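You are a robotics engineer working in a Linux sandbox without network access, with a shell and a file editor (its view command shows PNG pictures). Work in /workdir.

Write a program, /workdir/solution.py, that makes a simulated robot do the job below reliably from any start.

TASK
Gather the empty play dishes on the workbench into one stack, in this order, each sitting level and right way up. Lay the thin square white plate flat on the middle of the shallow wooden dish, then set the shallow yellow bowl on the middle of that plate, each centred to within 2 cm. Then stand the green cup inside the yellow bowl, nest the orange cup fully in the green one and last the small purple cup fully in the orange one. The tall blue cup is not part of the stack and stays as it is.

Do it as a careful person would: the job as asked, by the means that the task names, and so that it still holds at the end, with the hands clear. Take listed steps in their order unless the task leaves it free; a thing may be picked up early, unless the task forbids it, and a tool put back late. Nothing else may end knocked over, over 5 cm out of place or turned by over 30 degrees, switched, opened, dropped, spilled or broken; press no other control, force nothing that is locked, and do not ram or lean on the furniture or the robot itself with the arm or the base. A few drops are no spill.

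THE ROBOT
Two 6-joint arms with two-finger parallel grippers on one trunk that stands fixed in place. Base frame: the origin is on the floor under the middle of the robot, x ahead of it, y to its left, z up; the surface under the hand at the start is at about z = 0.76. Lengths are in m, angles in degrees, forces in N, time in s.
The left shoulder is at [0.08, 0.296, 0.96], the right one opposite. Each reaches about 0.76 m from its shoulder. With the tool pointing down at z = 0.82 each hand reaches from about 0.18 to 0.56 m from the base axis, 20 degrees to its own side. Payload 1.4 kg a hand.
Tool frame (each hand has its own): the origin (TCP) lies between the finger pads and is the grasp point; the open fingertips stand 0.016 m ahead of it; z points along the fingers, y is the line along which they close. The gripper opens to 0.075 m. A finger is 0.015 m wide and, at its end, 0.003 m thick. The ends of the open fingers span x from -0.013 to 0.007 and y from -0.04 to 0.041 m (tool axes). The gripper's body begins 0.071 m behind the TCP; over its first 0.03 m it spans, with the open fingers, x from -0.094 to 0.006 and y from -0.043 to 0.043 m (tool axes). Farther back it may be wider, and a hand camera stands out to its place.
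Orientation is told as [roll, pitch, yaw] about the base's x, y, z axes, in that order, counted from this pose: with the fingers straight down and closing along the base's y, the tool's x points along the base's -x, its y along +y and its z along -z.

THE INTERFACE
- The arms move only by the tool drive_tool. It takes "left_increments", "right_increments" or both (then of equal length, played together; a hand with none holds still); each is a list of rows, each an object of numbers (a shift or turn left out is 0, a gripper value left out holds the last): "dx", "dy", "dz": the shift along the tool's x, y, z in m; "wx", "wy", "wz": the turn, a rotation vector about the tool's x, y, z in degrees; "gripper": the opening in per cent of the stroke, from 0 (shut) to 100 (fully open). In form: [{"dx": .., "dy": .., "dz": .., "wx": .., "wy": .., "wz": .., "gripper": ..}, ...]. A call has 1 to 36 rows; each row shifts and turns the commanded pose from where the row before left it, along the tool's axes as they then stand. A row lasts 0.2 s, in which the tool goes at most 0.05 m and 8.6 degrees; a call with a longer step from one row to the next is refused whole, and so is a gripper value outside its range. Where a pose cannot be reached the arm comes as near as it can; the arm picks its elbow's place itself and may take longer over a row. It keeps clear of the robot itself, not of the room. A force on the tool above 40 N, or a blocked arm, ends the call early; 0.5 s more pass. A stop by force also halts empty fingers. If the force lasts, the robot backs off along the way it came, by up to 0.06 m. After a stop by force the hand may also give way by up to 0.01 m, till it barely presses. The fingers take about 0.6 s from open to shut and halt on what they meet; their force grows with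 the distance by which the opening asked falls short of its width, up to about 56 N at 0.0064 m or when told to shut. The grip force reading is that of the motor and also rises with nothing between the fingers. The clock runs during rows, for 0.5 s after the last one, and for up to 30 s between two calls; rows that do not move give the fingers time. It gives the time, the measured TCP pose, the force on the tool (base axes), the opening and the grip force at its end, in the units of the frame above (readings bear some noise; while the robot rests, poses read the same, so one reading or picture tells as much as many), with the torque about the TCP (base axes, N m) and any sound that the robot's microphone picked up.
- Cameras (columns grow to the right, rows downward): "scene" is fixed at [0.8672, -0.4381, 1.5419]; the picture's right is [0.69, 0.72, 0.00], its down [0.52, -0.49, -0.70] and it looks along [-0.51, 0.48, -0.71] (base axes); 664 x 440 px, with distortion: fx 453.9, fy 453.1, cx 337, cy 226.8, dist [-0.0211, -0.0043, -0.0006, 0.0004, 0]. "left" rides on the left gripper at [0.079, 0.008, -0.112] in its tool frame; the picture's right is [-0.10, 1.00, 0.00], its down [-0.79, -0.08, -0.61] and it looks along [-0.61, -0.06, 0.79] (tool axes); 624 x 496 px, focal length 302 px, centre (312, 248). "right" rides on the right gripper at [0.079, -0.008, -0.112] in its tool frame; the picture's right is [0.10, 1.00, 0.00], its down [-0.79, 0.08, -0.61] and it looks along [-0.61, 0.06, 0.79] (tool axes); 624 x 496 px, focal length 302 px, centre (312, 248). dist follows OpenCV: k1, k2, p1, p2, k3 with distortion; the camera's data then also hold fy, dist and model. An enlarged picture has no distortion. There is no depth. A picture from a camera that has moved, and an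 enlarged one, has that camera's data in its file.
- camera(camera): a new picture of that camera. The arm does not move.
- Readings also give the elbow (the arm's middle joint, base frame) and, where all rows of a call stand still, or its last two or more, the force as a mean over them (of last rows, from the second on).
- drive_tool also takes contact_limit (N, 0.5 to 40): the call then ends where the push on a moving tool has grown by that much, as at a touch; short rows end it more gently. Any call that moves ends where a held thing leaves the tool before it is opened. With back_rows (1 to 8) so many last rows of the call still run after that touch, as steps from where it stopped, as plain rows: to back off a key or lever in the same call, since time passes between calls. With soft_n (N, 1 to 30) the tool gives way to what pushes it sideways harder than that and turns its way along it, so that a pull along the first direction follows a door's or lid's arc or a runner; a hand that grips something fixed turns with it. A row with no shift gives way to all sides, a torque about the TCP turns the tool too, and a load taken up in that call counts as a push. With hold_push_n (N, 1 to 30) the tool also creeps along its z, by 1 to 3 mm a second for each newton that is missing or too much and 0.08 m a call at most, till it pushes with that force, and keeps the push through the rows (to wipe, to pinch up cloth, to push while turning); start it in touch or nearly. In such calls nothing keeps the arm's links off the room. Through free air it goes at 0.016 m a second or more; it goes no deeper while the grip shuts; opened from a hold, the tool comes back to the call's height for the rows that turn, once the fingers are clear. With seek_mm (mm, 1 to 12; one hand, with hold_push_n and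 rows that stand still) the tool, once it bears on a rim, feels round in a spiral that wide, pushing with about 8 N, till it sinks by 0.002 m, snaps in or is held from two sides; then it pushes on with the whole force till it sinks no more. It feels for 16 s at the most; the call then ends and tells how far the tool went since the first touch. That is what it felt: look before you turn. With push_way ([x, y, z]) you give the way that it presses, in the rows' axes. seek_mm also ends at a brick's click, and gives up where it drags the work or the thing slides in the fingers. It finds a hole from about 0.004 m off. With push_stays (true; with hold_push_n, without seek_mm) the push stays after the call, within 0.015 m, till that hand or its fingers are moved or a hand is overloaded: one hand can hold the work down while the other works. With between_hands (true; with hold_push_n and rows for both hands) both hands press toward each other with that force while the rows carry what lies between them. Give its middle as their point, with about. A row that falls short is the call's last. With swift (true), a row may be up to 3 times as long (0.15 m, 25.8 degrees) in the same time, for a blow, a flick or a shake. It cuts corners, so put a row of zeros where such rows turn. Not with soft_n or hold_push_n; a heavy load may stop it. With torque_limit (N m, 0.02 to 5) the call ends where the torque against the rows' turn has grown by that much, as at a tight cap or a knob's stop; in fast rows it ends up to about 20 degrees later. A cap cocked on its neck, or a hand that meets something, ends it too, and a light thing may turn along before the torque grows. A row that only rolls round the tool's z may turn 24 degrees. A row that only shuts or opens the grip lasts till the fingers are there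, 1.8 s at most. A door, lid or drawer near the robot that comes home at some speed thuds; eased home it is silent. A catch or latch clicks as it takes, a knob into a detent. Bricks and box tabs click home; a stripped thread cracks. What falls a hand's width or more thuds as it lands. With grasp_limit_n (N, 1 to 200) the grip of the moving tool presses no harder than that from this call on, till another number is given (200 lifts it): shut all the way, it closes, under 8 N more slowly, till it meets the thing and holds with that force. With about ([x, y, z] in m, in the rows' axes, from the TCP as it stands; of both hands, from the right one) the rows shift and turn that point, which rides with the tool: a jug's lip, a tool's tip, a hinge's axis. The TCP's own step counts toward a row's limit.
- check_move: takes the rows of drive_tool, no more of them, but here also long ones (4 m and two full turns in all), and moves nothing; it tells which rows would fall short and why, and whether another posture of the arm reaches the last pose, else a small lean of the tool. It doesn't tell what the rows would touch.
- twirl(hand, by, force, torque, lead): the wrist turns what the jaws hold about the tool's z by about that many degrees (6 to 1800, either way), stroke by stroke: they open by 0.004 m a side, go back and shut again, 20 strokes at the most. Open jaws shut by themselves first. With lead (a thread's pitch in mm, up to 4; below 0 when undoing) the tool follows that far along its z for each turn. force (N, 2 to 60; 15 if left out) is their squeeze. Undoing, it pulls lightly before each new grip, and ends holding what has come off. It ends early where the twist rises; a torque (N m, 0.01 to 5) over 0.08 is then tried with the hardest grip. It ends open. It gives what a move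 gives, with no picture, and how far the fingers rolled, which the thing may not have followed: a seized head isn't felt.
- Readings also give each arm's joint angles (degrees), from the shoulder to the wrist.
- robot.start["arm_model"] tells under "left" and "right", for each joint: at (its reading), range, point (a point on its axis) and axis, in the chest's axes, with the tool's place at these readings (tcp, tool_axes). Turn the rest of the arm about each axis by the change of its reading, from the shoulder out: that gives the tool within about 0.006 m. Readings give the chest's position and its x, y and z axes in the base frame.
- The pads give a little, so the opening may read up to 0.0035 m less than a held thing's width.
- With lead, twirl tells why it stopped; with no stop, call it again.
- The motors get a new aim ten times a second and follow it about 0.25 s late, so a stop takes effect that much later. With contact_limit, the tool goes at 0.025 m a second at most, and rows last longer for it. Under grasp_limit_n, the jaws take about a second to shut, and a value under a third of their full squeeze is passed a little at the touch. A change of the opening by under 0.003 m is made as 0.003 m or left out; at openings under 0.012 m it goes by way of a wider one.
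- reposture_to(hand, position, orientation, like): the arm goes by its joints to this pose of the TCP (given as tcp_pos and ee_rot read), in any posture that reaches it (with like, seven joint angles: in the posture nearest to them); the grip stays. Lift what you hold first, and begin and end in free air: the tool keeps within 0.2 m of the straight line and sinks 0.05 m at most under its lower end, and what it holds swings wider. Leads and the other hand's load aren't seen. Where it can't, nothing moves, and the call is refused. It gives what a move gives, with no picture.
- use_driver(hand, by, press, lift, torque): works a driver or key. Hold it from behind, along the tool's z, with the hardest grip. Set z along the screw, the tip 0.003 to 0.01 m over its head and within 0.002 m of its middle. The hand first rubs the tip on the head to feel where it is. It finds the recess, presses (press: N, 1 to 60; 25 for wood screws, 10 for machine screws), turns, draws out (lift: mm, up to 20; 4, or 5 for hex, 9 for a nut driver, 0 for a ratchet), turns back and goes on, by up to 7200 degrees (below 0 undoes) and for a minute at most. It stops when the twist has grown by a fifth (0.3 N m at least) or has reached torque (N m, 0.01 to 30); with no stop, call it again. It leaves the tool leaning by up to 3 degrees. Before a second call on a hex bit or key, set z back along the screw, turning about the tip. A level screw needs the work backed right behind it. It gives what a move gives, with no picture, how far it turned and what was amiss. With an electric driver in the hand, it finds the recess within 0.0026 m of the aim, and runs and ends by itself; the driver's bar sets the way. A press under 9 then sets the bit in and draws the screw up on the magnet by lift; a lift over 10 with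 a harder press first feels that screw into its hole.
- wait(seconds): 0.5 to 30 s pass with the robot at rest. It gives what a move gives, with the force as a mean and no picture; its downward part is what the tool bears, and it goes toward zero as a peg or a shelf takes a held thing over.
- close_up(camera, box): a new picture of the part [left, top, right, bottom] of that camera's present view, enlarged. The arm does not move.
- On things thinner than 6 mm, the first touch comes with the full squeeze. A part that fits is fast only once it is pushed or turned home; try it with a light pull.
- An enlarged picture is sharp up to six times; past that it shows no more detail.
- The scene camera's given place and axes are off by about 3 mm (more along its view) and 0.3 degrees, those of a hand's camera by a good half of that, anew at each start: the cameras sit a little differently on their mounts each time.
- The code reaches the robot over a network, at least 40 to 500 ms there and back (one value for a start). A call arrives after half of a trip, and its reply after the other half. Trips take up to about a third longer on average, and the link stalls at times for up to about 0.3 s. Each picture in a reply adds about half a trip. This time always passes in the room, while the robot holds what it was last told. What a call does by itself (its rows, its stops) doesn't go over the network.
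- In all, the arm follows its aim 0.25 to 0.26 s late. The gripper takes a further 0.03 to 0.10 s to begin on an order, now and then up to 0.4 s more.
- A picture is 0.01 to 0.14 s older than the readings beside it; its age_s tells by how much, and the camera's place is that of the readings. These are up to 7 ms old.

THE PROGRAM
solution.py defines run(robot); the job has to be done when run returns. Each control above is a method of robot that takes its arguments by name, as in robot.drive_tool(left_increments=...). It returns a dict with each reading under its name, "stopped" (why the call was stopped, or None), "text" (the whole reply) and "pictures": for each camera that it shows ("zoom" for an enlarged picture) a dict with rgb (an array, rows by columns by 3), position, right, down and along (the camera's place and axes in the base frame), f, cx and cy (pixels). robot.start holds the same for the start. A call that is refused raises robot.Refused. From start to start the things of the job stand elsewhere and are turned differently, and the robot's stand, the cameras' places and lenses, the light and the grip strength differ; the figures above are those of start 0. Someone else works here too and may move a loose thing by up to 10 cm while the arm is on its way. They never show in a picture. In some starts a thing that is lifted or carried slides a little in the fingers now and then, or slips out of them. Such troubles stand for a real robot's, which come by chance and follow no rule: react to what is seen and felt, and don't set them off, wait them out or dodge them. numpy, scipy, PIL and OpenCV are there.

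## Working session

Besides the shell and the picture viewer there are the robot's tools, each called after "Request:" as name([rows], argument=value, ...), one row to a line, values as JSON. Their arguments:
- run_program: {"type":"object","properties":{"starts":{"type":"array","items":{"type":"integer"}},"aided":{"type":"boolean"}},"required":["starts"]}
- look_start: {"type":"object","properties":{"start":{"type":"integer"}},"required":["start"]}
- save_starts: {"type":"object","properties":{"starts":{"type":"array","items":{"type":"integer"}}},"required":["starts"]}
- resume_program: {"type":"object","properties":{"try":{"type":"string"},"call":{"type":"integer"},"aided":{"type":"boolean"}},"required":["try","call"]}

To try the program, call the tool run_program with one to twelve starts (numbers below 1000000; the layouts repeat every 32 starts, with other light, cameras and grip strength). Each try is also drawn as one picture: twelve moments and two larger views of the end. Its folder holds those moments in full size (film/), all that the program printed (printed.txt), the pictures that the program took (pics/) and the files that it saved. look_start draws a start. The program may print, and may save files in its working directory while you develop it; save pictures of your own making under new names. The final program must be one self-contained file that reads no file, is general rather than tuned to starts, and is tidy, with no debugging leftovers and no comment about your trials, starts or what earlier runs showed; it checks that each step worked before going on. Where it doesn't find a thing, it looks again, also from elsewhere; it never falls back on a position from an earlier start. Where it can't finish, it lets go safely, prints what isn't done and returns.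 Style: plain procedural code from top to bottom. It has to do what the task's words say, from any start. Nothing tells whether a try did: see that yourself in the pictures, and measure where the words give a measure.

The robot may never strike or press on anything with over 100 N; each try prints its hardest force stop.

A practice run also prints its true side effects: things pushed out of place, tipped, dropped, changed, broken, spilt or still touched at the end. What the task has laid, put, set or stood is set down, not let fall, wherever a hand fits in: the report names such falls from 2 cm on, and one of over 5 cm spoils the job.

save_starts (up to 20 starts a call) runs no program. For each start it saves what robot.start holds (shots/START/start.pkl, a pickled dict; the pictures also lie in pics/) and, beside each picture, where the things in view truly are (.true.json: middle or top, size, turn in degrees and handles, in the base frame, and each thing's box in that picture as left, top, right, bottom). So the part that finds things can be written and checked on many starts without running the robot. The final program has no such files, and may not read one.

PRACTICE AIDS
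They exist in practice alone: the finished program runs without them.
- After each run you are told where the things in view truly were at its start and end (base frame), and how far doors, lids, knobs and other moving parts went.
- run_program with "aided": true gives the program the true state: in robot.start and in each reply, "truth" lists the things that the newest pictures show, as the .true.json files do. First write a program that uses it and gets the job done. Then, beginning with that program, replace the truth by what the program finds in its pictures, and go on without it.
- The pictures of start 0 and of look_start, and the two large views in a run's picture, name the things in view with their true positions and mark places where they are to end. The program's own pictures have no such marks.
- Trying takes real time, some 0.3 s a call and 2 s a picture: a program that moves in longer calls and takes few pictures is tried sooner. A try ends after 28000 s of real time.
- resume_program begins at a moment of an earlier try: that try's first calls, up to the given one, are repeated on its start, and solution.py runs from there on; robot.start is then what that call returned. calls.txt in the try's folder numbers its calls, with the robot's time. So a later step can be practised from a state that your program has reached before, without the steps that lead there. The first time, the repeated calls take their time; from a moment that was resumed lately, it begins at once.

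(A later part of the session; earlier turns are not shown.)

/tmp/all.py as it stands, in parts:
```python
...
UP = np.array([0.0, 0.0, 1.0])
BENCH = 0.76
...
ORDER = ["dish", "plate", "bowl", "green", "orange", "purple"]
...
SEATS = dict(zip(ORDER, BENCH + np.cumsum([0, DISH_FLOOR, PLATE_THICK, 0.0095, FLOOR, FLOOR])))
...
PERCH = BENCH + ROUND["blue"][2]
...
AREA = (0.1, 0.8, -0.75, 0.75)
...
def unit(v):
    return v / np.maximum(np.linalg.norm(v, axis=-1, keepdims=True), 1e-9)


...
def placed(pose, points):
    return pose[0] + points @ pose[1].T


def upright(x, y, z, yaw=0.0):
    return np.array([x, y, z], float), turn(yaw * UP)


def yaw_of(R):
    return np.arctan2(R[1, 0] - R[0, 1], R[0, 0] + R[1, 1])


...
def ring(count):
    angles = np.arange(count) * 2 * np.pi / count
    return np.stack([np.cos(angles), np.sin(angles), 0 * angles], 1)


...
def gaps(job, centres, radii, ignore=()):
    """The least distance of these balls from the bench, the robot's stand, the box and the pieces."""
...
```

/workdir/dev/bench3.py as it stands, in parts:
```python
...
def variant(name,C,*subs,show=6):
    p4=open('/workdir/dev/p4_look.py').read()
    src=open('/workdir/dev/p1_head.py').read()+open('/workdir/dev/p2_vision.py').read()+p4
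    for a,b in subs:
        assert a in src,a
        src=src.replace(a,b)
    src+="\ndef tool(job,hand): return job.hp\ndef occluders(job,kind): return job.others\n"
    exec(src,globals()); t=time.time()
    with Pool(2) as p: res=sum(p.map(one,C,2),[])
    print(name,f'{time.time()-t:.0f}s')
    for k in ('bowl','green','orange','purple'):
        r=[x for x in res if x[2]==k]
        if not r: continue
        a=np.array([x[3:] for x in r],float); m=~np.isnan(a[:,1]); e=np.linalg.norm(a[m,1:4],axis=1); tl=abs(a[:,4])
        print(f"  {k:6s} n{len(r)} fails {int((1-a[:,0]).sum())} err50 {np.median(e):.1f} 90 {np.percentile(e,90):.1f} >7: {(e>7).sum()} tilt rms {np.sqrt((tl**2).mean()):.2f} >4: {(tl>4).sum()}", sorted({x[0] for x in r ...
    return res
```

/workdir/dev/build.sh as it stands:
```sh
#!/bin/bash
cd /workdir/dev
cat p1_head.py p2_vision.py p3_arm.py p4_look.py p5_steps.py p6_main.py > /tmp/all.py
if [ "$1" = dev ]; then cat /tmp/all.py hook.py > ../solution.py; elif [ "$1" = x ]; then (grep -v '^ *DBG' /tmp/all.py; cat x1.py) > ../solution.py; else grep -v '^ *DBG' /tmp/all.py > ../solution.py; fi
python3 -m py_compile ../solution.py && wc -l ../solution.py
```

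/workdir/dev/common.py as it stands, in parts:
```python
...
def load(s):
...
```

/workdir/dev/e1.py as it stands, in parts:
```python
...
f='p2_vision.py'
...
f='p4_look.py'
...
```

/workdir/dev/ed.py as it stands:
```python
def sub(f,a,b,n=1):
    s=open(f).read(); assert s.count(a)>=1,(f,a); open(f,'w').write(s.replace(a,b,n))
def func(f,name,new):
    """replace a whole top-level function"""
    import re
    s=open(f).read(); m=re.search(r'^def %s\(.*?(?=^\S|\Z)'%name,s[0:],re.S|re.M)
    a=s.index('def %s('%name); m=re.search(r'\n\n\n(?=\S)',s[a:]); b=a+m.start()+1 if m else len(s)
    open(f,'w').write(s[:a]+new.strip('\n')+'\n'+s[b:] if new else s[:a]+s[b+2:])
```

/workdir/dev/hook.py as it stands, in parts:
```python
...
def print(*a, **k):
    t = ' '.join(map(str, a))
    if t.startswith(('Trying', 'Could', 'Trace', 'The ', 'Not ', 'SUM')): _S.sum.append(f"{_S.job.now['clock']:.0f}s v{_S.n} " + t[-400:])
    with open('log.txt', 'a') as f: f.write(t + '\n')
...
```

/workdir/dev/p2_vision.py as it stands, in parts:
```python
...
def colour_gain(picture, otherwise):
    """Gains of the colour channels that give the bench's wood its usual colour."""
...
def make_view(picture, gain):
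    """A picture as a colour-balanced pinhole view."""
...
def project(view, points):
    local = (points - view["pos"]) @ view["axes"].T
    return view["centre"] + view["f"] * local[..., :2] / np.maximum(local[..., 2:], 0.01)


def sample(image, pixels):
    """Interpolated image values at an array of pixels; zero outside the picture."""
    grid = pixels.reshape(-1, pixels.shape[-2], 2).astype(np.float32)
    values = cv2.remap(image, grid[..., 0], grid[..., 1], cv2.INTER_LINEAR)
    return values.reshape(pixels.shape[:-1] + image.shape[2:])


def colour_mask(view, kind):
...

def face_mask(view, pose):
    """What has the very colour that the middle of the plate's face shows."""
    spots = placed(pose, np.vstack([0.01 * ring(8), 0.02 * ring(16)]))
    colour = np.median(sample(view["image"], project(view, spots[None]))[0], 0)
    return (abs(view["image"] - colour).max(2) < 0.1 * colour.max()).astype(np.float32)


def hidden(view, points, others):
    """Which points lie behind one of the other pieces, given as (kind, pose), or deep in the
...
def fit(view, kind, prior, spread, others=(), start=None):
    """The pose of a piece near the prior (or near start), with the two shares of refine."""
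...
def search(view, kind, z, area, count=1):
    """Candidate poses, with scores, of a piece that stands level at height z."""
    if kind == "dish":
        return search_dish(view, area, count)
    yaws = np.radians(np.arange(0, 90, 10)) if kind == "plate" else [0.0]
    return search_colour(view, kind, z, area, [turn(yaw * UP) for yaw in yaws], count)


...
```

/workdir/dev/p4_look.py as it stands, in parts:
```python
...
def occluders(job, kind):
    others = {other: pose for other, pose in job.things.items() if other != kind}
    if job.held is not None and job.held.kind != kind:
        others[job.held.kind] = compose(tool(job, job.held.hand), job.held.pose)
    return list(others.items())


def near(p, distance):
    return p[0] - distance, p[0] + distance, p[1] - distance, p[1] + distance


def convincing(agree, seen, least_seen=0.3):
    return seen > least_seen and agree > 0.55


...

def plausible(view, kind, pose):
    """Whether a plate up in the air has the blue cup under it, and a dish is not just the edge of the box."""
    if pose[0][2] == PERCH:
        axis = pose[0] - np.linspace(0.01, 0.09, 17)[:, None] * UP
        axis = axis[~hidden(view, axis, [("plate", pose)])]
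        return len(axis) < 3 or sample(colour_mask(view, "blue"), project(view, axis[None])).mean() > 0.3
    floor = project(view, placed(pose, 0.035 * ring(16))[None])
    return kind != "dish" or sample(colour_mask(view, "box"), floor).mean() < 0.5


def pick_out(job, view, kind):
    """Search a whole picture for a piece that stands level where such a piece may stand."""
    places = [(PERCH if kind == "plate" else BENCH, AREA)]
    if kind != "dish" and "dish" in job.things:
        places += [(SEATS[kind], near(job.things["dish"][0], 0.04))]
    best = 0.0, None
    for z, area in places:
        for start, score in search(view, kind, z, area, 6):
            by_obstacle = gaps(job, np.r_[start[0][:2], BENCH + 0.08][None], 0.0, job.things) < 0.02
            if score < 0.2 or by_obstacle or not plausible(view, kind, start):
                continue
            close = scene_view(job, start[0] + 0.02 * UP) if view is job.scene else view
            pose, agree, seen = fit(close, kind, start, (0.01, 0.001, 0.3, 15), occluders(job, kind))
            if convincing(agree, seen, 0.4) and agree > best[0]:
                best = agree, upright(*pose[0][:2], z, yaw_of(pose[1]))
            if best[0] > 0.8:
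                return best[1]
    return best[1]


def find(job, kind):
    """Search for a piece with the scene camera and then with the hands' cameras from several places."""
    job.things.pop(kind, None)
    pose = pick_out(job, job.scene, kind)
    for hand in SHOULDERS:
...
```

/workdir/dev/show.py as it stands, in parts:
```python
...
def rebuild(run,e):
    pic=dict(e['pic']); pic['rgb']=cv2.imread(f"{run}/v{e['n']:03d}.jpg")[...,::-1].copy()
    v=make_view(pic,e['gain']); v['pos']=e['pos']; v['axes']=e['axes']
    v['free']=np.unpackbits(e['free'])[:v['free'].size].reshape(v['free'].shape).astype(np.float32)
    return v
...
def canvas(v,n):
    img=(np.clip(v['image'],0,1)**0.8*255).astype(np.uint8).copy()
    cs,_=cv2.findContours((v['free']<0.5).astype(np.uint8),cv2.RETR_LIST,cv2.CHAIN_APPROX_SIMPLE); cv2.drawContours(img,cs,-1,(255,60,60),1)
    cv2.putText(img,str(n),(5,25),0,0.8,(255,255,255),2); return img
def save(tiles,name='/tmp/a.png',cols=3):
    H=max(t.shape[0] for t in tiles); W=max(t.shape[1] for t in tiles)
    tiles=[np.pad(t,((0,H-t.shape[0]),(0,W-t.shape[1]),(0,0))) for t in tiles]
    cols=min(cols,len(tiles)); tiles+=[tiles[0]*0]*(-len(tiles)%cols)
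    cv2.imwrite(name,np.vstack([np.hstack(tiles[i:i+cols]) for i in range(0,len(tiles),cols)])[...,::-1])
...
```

```bash
cd /workdir/dev; grep -n 'pick_out' ../runs/048_start104/log.txt | head -30 | cut -c1-170; python3 show.py 048_start104 1 8 23
```

```text
3:  v002 pick_out   plate  a 0.17 s 0.73 dp [-0.9  2.2  0. ] dr [-0. -0.  9.] | true [ 600. -200.  862.] tilt 0 err [-380.9  744.2    0. ]
6:  v003 pick_out   plate  a 0.64 s 1.00 dp [ 7.6 -8.4  0.3] dr [ 0. -0.  2.] | true [ 600. -200.  862.] tilt 0 err [-44.4  77.6   0.3]
7:  v003 pick_out   plate  a 0.10 s 0.70 dp [-5.   0.1 -0. ] dr [-0.   0.   2.9] | true [ 600. -200.  862.] tilt 0 err [-333.   338.1   -0. ]
8:  v003 pick_out   plate  a 0.43 s 1.00 dp [-1.5  0.8 -0.1] dr [0.  0.  5.7] | true [ 600. -200.  862.] tilt 0 err [-21.5  90.8  -0.1]
9:  v004 pick_out   dish   a 0.89 s 1.00 dp [-0.3  4.   1.2] dr [-0.5 -0.1 -2.2] | true [534.  59. 766.] tilt 0 err [-4.3 -7.   0.7]
12:  v006 pick_out   plate  a 0.22 s 0.81 dp [ 0.8 -0.2  0. ] dr [ 0.  -0.   6.1] | true [ 600. -200.  862.] tilt 0 err [-379.2  741.8    0. ]
14:  v007 pick_out   plate  a 0.53 s 1.00 dp [ 9.2 -7.2  0.2] dr [ 0.  -0.  12.2] | true [ 600. -200.  862.] tilt 0 err [-42.8  86.8   0.2]
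15:  v007 pick_out   plate  a 0.11 s 0.71 dp [-4.3  4.3 -0. ] dr [ 0.   0.  -1.2] | true [ 600. -200.  862.] tilt 0 err [-332.3  342.3   -0. ]
16:  v007 pick_out   plate  a 0.52 s 1.00 dp [-10.4  -8.3  -0.1] dr [0.  0.  3.5] | true [ 600. -200.  862.] tilt 0 err [-30.4  81.7  -0.1]
18:  v008 pick_out   plate  a 0.67 s 0.77 dp [ 6.4  4.3 -0. ] dr [ 0.   0.  10.2] | true [ 600. -200.  862.] tilt 0 err [-57.6  86.3  -0. ]
19:  v008 pick_out   plate  a 0.26 s 0.73 dp [-4.1  3.3  0. ] dr [-0.   0.  -0.4] | true [ 600. -200.  862.] tilt 0 err [-332.1  273.3    0. ]
20:  v009 pick_out   bowl   a 0.93 s 1.00 dp [0.7 3.8 1.6] dr [-0.3 -0.5  0.6] | true [598. 389. 781.] tilt 0 err [-5.5 -3.1  1.1]
21:  v010 pick_out   green  a 0.87 s 1.00 dp [1.4 2.1 0.9] dr [ 0.  -0.2 -3. ] | true [442. 508. 790.] tilt 0 err [-4.7 -3.9  0.9]
22:  v011 pick_out   orange a 0.92 s 1.00 dp [-0.3  0.5 -0.4] dr [0.2 0.  6.3] | true [452. 352. 788.] tilt 0 err [-4.2 -5.6 -0.4]
23:  v012 pick_out   purple a 0.76 s 1.00 dp [-1.3  2.1  1. ] dr [-0.4 -0.1 -0.7] | true [543. 273. 786.] tilt 0 err [-4.3 -4.7  1. ]
24:  v013 pick_out   purple a 0.14 s 1.00 dp [0.1 0.4 0. ] dr [  0.    0.  -14.6] | true [543. 273. 786.] tilt 0 err [  9.1 -34.6   0. ]
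25:  v014 pick_out   purple a 0.16 s 0.88 dp [-3.1  1.5  0. ] dr [-0.  -0.  -8.4] | true [543. 273. 786.] tilt 0 err [-18.2  22.5   0. ]
26:  v015 pick_out   purple a 0.11 s 0.98 dp [10.5  1.4  0.1] dr [ 0.  -0.  16.1] | true [543. 273. 786.] tilt 0 err [-20.5 -17.6   0.1]
41:  v019 pick_out   plate  a 0.22 s 0.76 dp [0.2 0.6 0.1] dr [-0.  -0.   7.2] | true [ 600. -200.  862.] tilt 0 err [-379.8  742.6    0.1]
44:  v020 pick_out   plate  a 0.48 s 1.00 dp [10.5 -2.1  0.2] dr [ 0.  -0.   9.8] | true [ 600. -200.  862.] tilt 0 err [-41.5  91.9   0.2]
45:  v020 pick_out   plate  a 0.28 s 0.83 dp [-2.7  2.7 -0. ] dr [-0.   0.   8.5] | true [ 600. -200.  862.] tilt 0 err [-330.7  340.7   -0. ]
46:  v020 pick_out   plate  a 0.52 s 0.97 dp [-11.2 -12.2  -0.1] dr [0.  0.  3.6] | true [ 600. -200.  862.] tilt 0 err [-31.2  77.8  -0.1]
48:  v021 pick_out   plate  a 0.42 s 0.75 dp [-0.5  2.9 -0.1] dr [ 0.   0.  -0.5] | true [ 600. -200.  862.] tilt 0 err [-68.5 100.9  -0.1]
49:  v021 pick_out   plate  a 0.27 s 0.70 dp [-3.9 -0.2  0. ] dr [-0.  -0.   9.7] | true [ 600. -200.  862.] tilt 0 err [-331.9  261.8    0. ]
50:  v021 pick_out   plate  a 0.25 s 0.73 dp [-3.8  2.5  0. ] dr [-0.  -0.   0.1] | true [ 600. -200.  862.] tilt 0 err [-331.8  296.5    0. ]
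51:  v021 pick_out   plate  a 0.41 s 0.90 dp [ 5.6 -2.1  0.1] dr [-0.   0.   8.4] | true [ 600. -200.  862.] tilt 0 err [-58.4  63.9   0.1]
53:  v022 pick_out   plate  a 0.37 s 0.82 dp [-0.4 -5.5 -0. ] dr [ -0.    0.  -24.4] | true [ 600. -200.  862.] tilt 0 err [-368.4  780.5   -0. ]
54:  v022 pick_out   plate  a 0.26 s 0.73 dp [-5.   1.9 -0. ] dr [ 0.  -0.  11.3] | true [ 600. -200.  862.] tilt 0 err [-337.   679.9   -0. ]
57:  v023 pick_out   plate  a 0.67 s 1.00 dp [ 2.  -2.2  0.6] dr [ 0.  -0.1 -0.7] | true [ 600. -200.  862.] tilt 0 err [10.  15.8  0.6]
58:  v023 pick_out   plate  a 0.12 s 0.71 dp [-5.7 -1.9 -0. ] dr [-0.  -0.   1.6] | true [ 600. -200.  862.] tilt 0 err [-321.7   44.1   -0. ]
```

View /tmp/a.png

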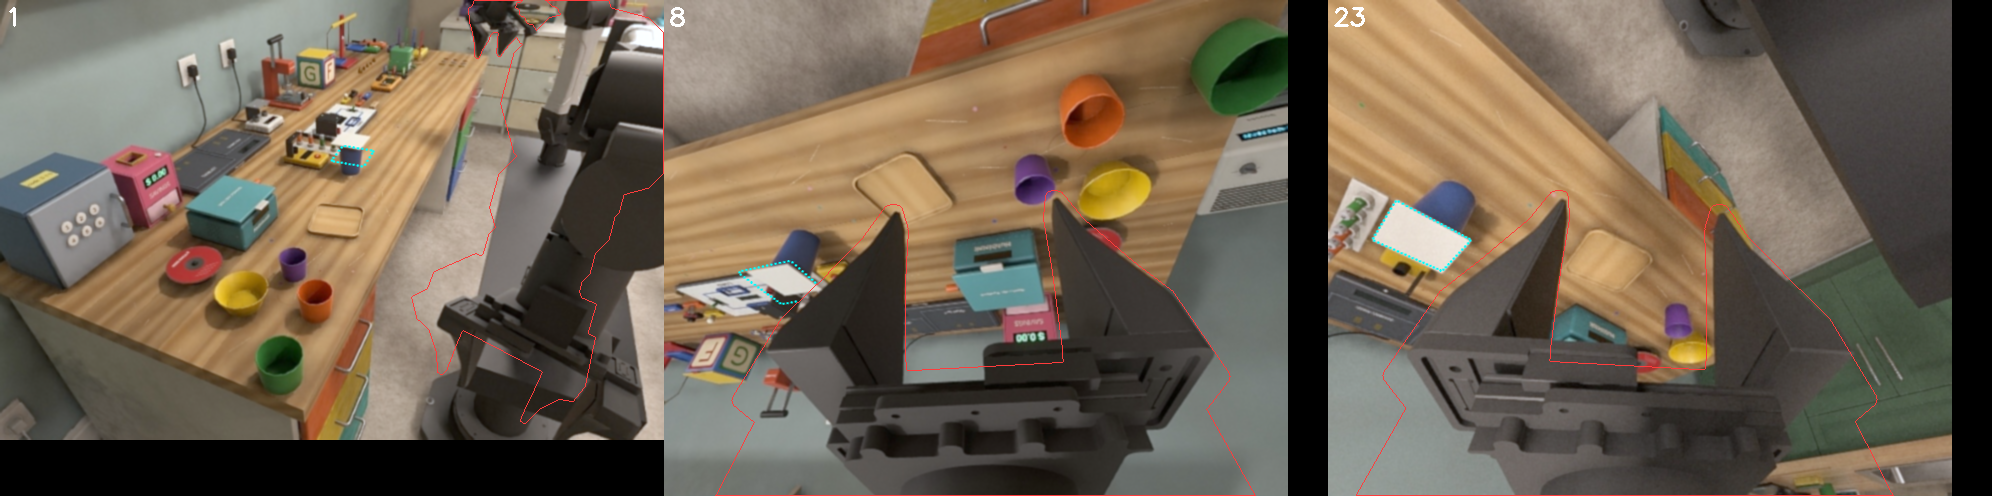

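```bash
cd /workdir/dev; cat > t35.py <<'E'
import sys,pickle,glob,os
from multiprocessing import Pool
exec(open('/workdir/dev/show.py').read().split("if __name__")[0])
exec(open('p3_arm.py').read()); exec(open('p4_look.py').read())
from common import load
cv2.setNumThreads(1)
np.set_printoptions(precision=2,suppress=True,linewidth=200,threshold=100000)
def views():
    L=[(s,None) for s in sorted(map(int,os.listdir('/workdir/shots')))]
    seen=set()
    for run in sorted(glob.glob('/workdir/runs/0[345]*'))[::-1]:
        s=int(run.split('start')[1])
        if s not in seen and os.path.exists(run+'/fits.pkl'): seen.add(s); L.append((1000+s,run))
    return L
def get(a):
    s,run=a
    if run is None:
        d,T,O=load(s); pic=d['pictures']['scene']; return make_view(pic,colour_gain(pic,np.ones(3))),T
    es=[e for e in pickle.load(open(run+'/fits.pkl','rb')) if e['n']==1]
    return (rebuild(run,es[0]),es[0]['T']) if es else (None,{})
def one(a):
    v,T=get(a); rows=[]
    if 'plate' not in T: return rows
    for i,(pose,sc) in enumerate(search(v,'plate',PERCH,AREA,40)):
        if sc<0.2: continue
        wall = pose[0] + 0.022*unit((v['pos']-pose[0])*[1,1,0]) - np.linspace(0.02, 0.09, 15)[:, None] * UP
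        wall = wall[~hidden(v, wall, [("plate", pose)])]
        c=np.median(sample(v['image'],project(v,wall[None]))[0],0) if len(wall)>0 else np.full(3,np.nan)
        fc=np.median(sample(v['image'],project(v,placed(pose,0.02*ring(8))[None]))[0],0)
        p,ag,se=fit(v,'plate',pose,(0.01,0.001,0.3,15)) if not c[2]<0.8*c[0] else (pose,0,0)
        rows.append((a[0],np.linalg.norm(p[0][:2]-T['plate']['centre'][:2])*1000,i,sc,ag,se,len(wall),c[2]/(c[0]+1e-3),c[1]/(c[0]+1e-3),c.max()/fc.max()))
    return rows
if __name__=='__main__':
    with Pool(2) as p: R=np.array(sum(p.map(one,views()),[]),float)
    np.save('/tmp/R.npy',R)
E
time python3 t35.py; python3 - <<'E'
import numpy as np
np.set_printoptions(precision=2,suppress=True,linewidth=200,threshold=100000)
R=np.load('/tmp/R.npy')
t=R[R[:,1]<18]; f=R[R[:,1]>60]
print(len(np.unique(R[:,0])),set(R[:,0])-set(t[:,0]))
t=np.array([t[t[:,0]==s][np.argmax(t[t[:,0]==s][:,4])] for s in np.unique(t[:,0])])
print('start dist rank score agree seen n b/r g/r val')
for i,sg in ((2,-1),(4,1),(6,1),(7,1),(9,-1)): print(t[np.argsort(sg*t[:,i])[:4]])
for br,va in ((1.0,0.35),(1.0,0.45),(0.9,0.4)):
    m=((f[:,7]>br)&(f[:,9]<va))|(f[:,6]<1); print(br,va,m.sum(),(m&(f[:,4]>0.55)&(f[:,5]>0.4)).sum())
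print(f[m&(f[:,4]>0.55)&(f[:,5]>0.4)])
E
```

```text
140 {np.float64(239.0)}
start dist rank score agree seen n b/r g/r val
[[ 102.      0.24   25.      0.4     0.89    1.     13.      1.27    1.04    0.3 ]
 [1104.     10.74    9.      0.6     0.85    1.     15.      1.43    1.04    0.25]
 [1045.     12.51    8.      0.48    0.28    1.     14.      1.14    0.96    0.13]
 [1200.     14.15    6.      0.55    0.97    1.     15.      1.23    0.98    0.22]]
[[1045.     12.51    8.      0.48    0.28    1.     14.      1.14    0.96    0.13]
 [ 104.      7.23    3.      0.56    0.74    1.     15.      1.48    1.06    0.25]
 [ 218.      6.57    1.      0.7     0.78    1.      1.      1.5     1.06    0.64]
 [1104.     10.74    9.      0.6     0.85    1.     15.      1.43    1.04    0.25]]
[[  7.     2.91   0.     0.98   0.99   1.     0.      nan    nan    nan]
 [ 12.     2.91   0.     1.     1.     1.     0.      nan    nan    nan]
 [214.     9.12   0.     1.     1.     1.     0.      nan    nan    nan]
 [106.     2.88   0.     0.98   0.97   1.     0.      nan    nan    nan]]
[[1205.      6.32    0.      1.      0.98    1.      3.      0.8     0.85    0.15]
 [ 203.      3.63    0.      0.98    1.      1.      1.      0.82    0.81    0.21]
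 [1105.      5.39    0.      1.      0.99    1.      1.      0.83    0.82    0.21]
 [ 107.      4.77    0.      0.98    1.      1.      5.      0.83    0.81    0.21]]
[[ 248.      5.68    0.      1.      0.93    1.     12.      2.41    1.42    0.85]
 [   2.      3.05    0.      0.99    1.      1.     12.      2.66    1.47    0.72]
 [1002.      3.04    0.      1.      1.      1.     12.      2.42    1.38    0.68]
 [ 223.      6.79    0.      0.99    1.      1.      2.      1.41    0.99    0.65]]
1.0 0.35 103 3
1.0 0.45 110 5
0.9 0.4 120 4
[[ 214.    186.89   13.      0.44    0.75    0.47    0.       nan     nan     nan]
 [ 228.    763.23    6.      0.56    0.55    0.66    0.       nan     nan     nan]
 [ 239.    328.19    1.      0.57    0.65    1.     15.      0.9     0.95    0.31]
 [1214.    186.89   14.      0.44    0.75    0.47    0.       nan     nan     nan]]
real	1m50.530s
user	3m28.489s
sys	0m2.068s
```

```bash
cd /workdir/dev; python3 - <<'E'
from ed import *
func('p4_look.py','plausible','''
def plausible(view, kind, pose):
    """Whether a plate up in the air has the blue cup under it, which is nearly black in the shade,
    and a dish is not just the edge of the box."""
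    if pose[0][2] == PERCH:
        wall = pose[0] + 0.022 * unit((view["pos"] - pose[0]) * [1, 1, 0]) - np.linspace(0.02, 0.09, 15)[:, None] * UP
        wall = wall[~hidden(view, wall, [("plate", pose)])]
        if len(wall) < 3:
            return True
        face, cup = median_colour(view, placed(pose, 0.02 * ring(8))), median_colour(view, wall)
        return cup[2] > cup[0] * (0.75 if cup.max() < face.max() / 3 else 1.2)
    floor = project(view, placed(pose, 0.035 * ring(16))[None])
    return kind != "dish" or sample(colour_mask(view, "box"), floor).mean() < 0.5
''')
func('p4_look.py','pick_out','''
def pick_out(job, view, kind):
    """Search a whole picture for a piece that stands level where such a piece may stand.
    A hand's camera is trusted only for what it sees steeply."""
    places = [(PERCH if kind == "plate" else BENCH, AREA)]
    if kind != "dish" and "dish" in job.things:
        places += [(SEATS[kind], near(job.things["dish"][0], 0.04))]
    from_afar = view is job.scene
    # Other white things on the bench have corners, too.
    best = 0.7 if kind == "plate" and from_afar else 0.0, None
    for z, area in places:
        for start, score in search(view, kind, z, area, 30 if kind == "plate" else 6):
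            by_obstacle = gaps(job, np.r_[start[0][:2], BENCH + 0.08][None], 0.0, job.things) < 0.02
            grazing = not from_afar and unit(view["pos"] - start[0])[2] < 0.6
            if score < 0.2 or by_obstacle or grazing or not plausible(view, kind, start):
                continue
            close = scene_view(job, start[0] + 0.02 * UP) if from_afar else view
            pose, agree, seen = fit(close, kind, start, (0.01, 0.001, 0.3, 15), occluders(job, kind))
            if convincing(agree, seen, 0.4) and agree > best[0]:
                best = agree, upright(*pose[0][:2], z, yaw_of(pose[1]))
            if best[0] > 0.8:
                return best[1]
    return best[1]
''')
sub('p2_vision.py','''def face_mask(view, pose):
    """What has the very colour that the middle of the plate's face shows."""
    spots = placed(pose, np.vstack([0.01 * ring(8), 0.02 * ring(16)]))
    colour = np.median(sample(view["image"], project(view, spots[None]))[0], 0)
''','''def median_colour(view, points):
    return np.median(sample(view["image"], project(view, points[None]))[0], 0)


def face_mask(view, pose):
    """What has the very colour that the middle of the plate's face shows."""
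    colour = median_colour(view, placed(pose, np.vstack([0.01 * ring(8), 0.02 * ring(16)])))
''')
E
cat > t36.py <<'E'
exec(open('/workdir/dev/t35.py').read().split("def one")[0])
def scene_view(job,around=None): return job.scene
def one(a):
    v,T=get(a); rows=[]
    if v is None: return rows
    job=SimpleNamespace(scene=v,things={},box=None,held=None)
    for k in ['plate']+[k for k in ORDER if k!='plate']:
        t=time.time(); pose=pick_out(job,v,k)
        if k in T:
            e=np.inf if pose is None else np.linalg.norm(pose[0][:2]-T[k]['centre'][:2])*1000
            rows.append((a[0],k,round(e,0),round(time.time()-t,1)))
        if pose is not None: job.things[k]=pose
        if k=='plate' and pose is not None: job.things['blue']=upright(*pose[0][:2],BENCH)
    return rows
import time
with Pool(2) as p: R=sum(p.map(one,views()),[])
print(len(R),[(a,b,float(c)) for a,b,c,d in R if c>18]); print(sorted(R,key=lambda r:-r[3])[:3])
E
time python3 t36.py
```

```text
840 [(0, 'plate', inf), (0, 'dish', inf), (2, 'dish', inf), (6, 'dish', inf), (12, 'dish', inf), (13, 'dish', inf), (16, 'dish', inf), (17, 'dish', inf), (24, 'dish', inf), (25, 'dish', inf), (100, 'dish', inf), (104, 'dish', inf), (106, 'dish', inf), (203, 'dish', inf), (204, 'dish', inf), (210, 'dish', inf), (212, 'dish', inf), (214, 'dish', inf), (216, 'dish', inf), (218, 'dish', inf), (219, 'dish', inf), (223, 'dish', inf), (224, 'dish', inf), (229, 'dish', inf), (232, 'dish', inf), (236, 'dish', inf), (238, 'dish', inf), (239, 'plate', inf), (240, 'dish', inf), (243, 'dish', inf), (245, 'dish', inf), (246, 'plate', inf), (246, 'dish', inf), (248, 'dish', inf), (248, 'green', 19.0), (1219, 'dish', inf), (1218, 'dish', inf), (1216, 'dish', inf), (1214, 'dish', inf), (1210, 'plate', inf), (1210, 'dish',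 inf), (1204, 'dish', inf), (1203, 'dish', inf), (1246, 'plate', inf), (1246, 'dish', inf), (1229, 'dish', inf), (1002, 'dish', inf), (1013, 'dish', inf), (1104, 'dish', inf), (1238, 'dish', inf), (1061, 'dish', inf), (1046, 'dish', inf), (1045, 'plate', inf), (1036, 'dish', inf), (1024, 'dish', inf)]
[(4, 'dish', np.float64(4.0), 2.0), (5, 'dish', np.float64(7.0), 2.0), (31, 'dish', np.float64(0.0), 2.0)]
real	3m26.652s
user	6m18.146s
sys	0m25.235s
```

```bash
cd /workdir/dev; cat > t37.py <<'E'
exec(open('/workdir/dev/t35.py').read().split("def one")[0])
V=dict(views()); tiles=[]
for s in (0,239,246,1210,1045):
    v,T=get((s,V[s])); c=np.array(T['plate']['centre'])
    for pose,sc in search(v,'plate',PERCH,AREA,30):
        if np.linalg.norm(pose[0][:2]-c[:2])<0.04:
            wall = pose[0] + 0.022 * unit((v["pos"] - pose[0]) * [1, 1, 0]) - np.linspace(0.02, 0.09, 15)[:, None] * UP
            wall = wall[~hidden(v, wall, [("plate", pose)])]
            print(s,pose[0]-c,round(sc,2),plausible(v,'plate',pose),len(wall),median_colour(v,wall) if len(wall) else '',median_colour(v,placed(pose,.02*ring(8))),fit(v,'plate',pose,(0.01,0.001,0.3,15))[1:])
    x,y=project(v,c).astype(int); img=np.pad(canvas(v,s),((60,60),(60,60),(0,0)))[y:y+120,x:x+120]; tiles.append(cv2.resize(img,None,fx=3,fy=3))
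save(tiles,cols=5)
E
python3 t37.py
```

```text
0 [ 0.01 -0.01 -0.  ] 1.0 False 4 [0.2  0.17 0.2 ] [0.38 0.35 0.31] (np.float64(0.9724109777743646), 1.0)
0 [ 0.01  0.02 -0.  ] 0.54 False 3 [0.19 0.15 0.15] [0.4  0.35 0.31] (np.float64(0.4420163013077611), 1.0)
0 [ 0.04 -0.01 -0.  ] 0.47 False 4 [0.35 0.26 0.17] [0.38 0.35 0.31] (np.float64(0.4628037610608987), 1.0)
0 [-0.02  0.01 -0.  ] 0.46 False 9 [0.49 0.45 0.4 ] [0.38 0.35 0.31] (np.float64(0.203449884842894), 1.0)
0 [-0.02 -0.02 -0.  ] 0.38 False 7 [0.74 0.68 0.61] [0.41 0.35 0.31] (np.float64(0.18038328344852578), 1.0)
246 [ 0.   -0.01 -0.  ] 0.99 False 4 [0.35 0.32 0.41] [0.9  0.86 0.81] (np.float64(0.9979698496160457), 1.0)
246 [ 0.    0.02 -0.  ] 0.56 False 6 [0.89 0.85 0.8 ] [0.9  0.87 0.82] (np.float64(0.4095399481693875), 1.0)
246 [-0.03 -0.01 -0.  ] 0.52 False 4 [0.57 0.43 0.29] [0.9  0.86 0.81] (np.float64(0.627362724253315), 1.0)
246 [-0.01 -0.04 -0.  ] 0.47 False 3 [0.72 0.57 0.39] [0.89 0.85 0.8 ] (np.float64(0.4447962634901342), 1.0)
246 [ 0.04 -0.01 -0.  ] 0.41 False 4 [0.27 0.19 0.12] [0.89 0.85 0.8 ] (np.float64(0.3254748525617923), 1.0)
1210 [ 0.   -0.01 -0.  ] 0.98 False 8 [0.31 0.28 0.35] [0.94 0.91 0.86] (np.float64(0.9983074433988692), 1.0)
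1210 [ 0.    0.03 -0.  ] 0.56 False 9 [0.95 0.91 0.87] [0.94 0.9  0.84] (np.float64(0.3672048917145217), 1.0)
1210 [ 0.01 -0.04 -0.  ] 0.46 False 6 [0.76 0.58 0.37] [0.94 0.91 0.86] (np.float64(0.4184462998631701), 1.0)
1210 [-0.03 -0.   -0.  ] 0.44 False 8 [0.58 0.43 0.31] [0.95 0.91 0.87] (np.float64(0.35873414220514555), 1.0)
1210 [ 0.04 -0.01 -0.  ] 0.41 False 8 [0.2  0.13 0.06] [0.94 0.89 0.84] (np.float64(0.3320287691105122), 1.0)
1045 [ 0.    0.02 -0.  ] 0.73 True 14 [0.11 0.11 0.13] [0.93 0.87 0.74] (np.float64(0.5966042224612234), 1.0)
1045 [ 0.   -0.01 -0.  ] 0.48 True 14 [0.11 0.1  0.12] [0.94 0.87 0.75] (np.float64(0.2845096017446987), 1.0)
```

View /tmp/a.png

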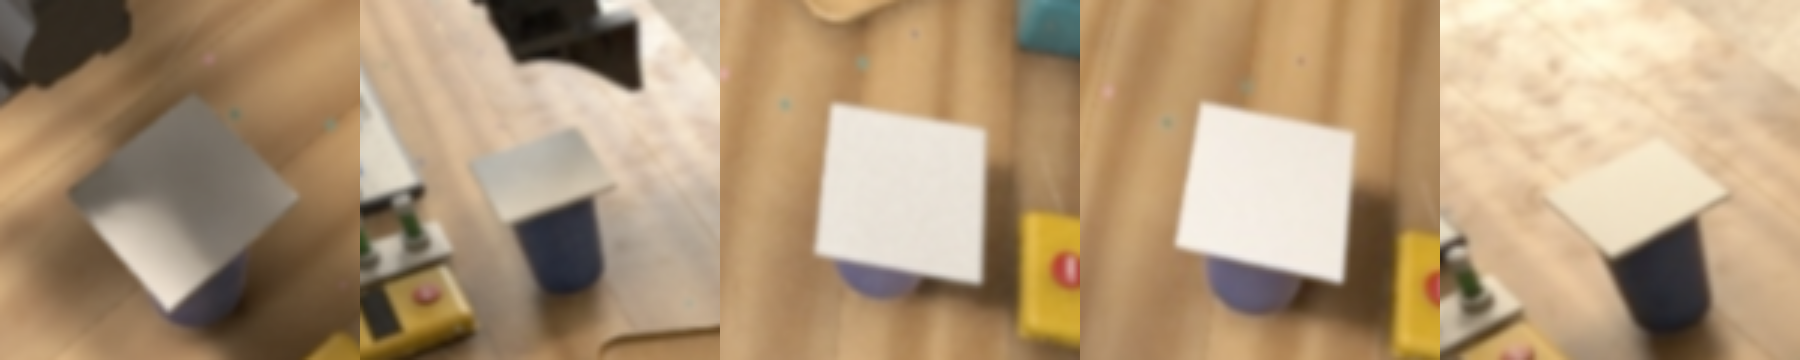

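```bash
cd /workdir/dev; python3 - <<'E'
from ed import *
sub('p4_look.py','''    """Whether a plate up in the air has the blue cup under it, which is nearly black in the shade,
    and a dish is not just the edge of the box."""''','''    """Whether a plate up in the air has something dark and bluish under it, and a dish is not just
    the edge of the box."""''')
sub('p4_look.py','return cup[2] > cup[0] * (0.75 if cup.max() < face.max() / 3 else 1.2)','return cup[0] < 0.7 * face[0] and cup[2] > 0.85 * cup[1]')
sub('t36.py',"for k in ['plate']+[k for k in ORDER if k!='plate']:","for k in sys.argv[1:]:")
E
time python3 t36.py plate; ./build.sh dev
```

```text
140 [(239, 'plate', 296.0), (1045, 'plate', inf)]
[(218, 'plate', np.float64(7.0), 1.2), (104, 'plate', np.float64(7.0), 1.1), (1045, 'plate', inf, 1.1)]
1637 ../solution.py
real	0m42.096s
user	1m18.397s
sys	0m1.890s
```

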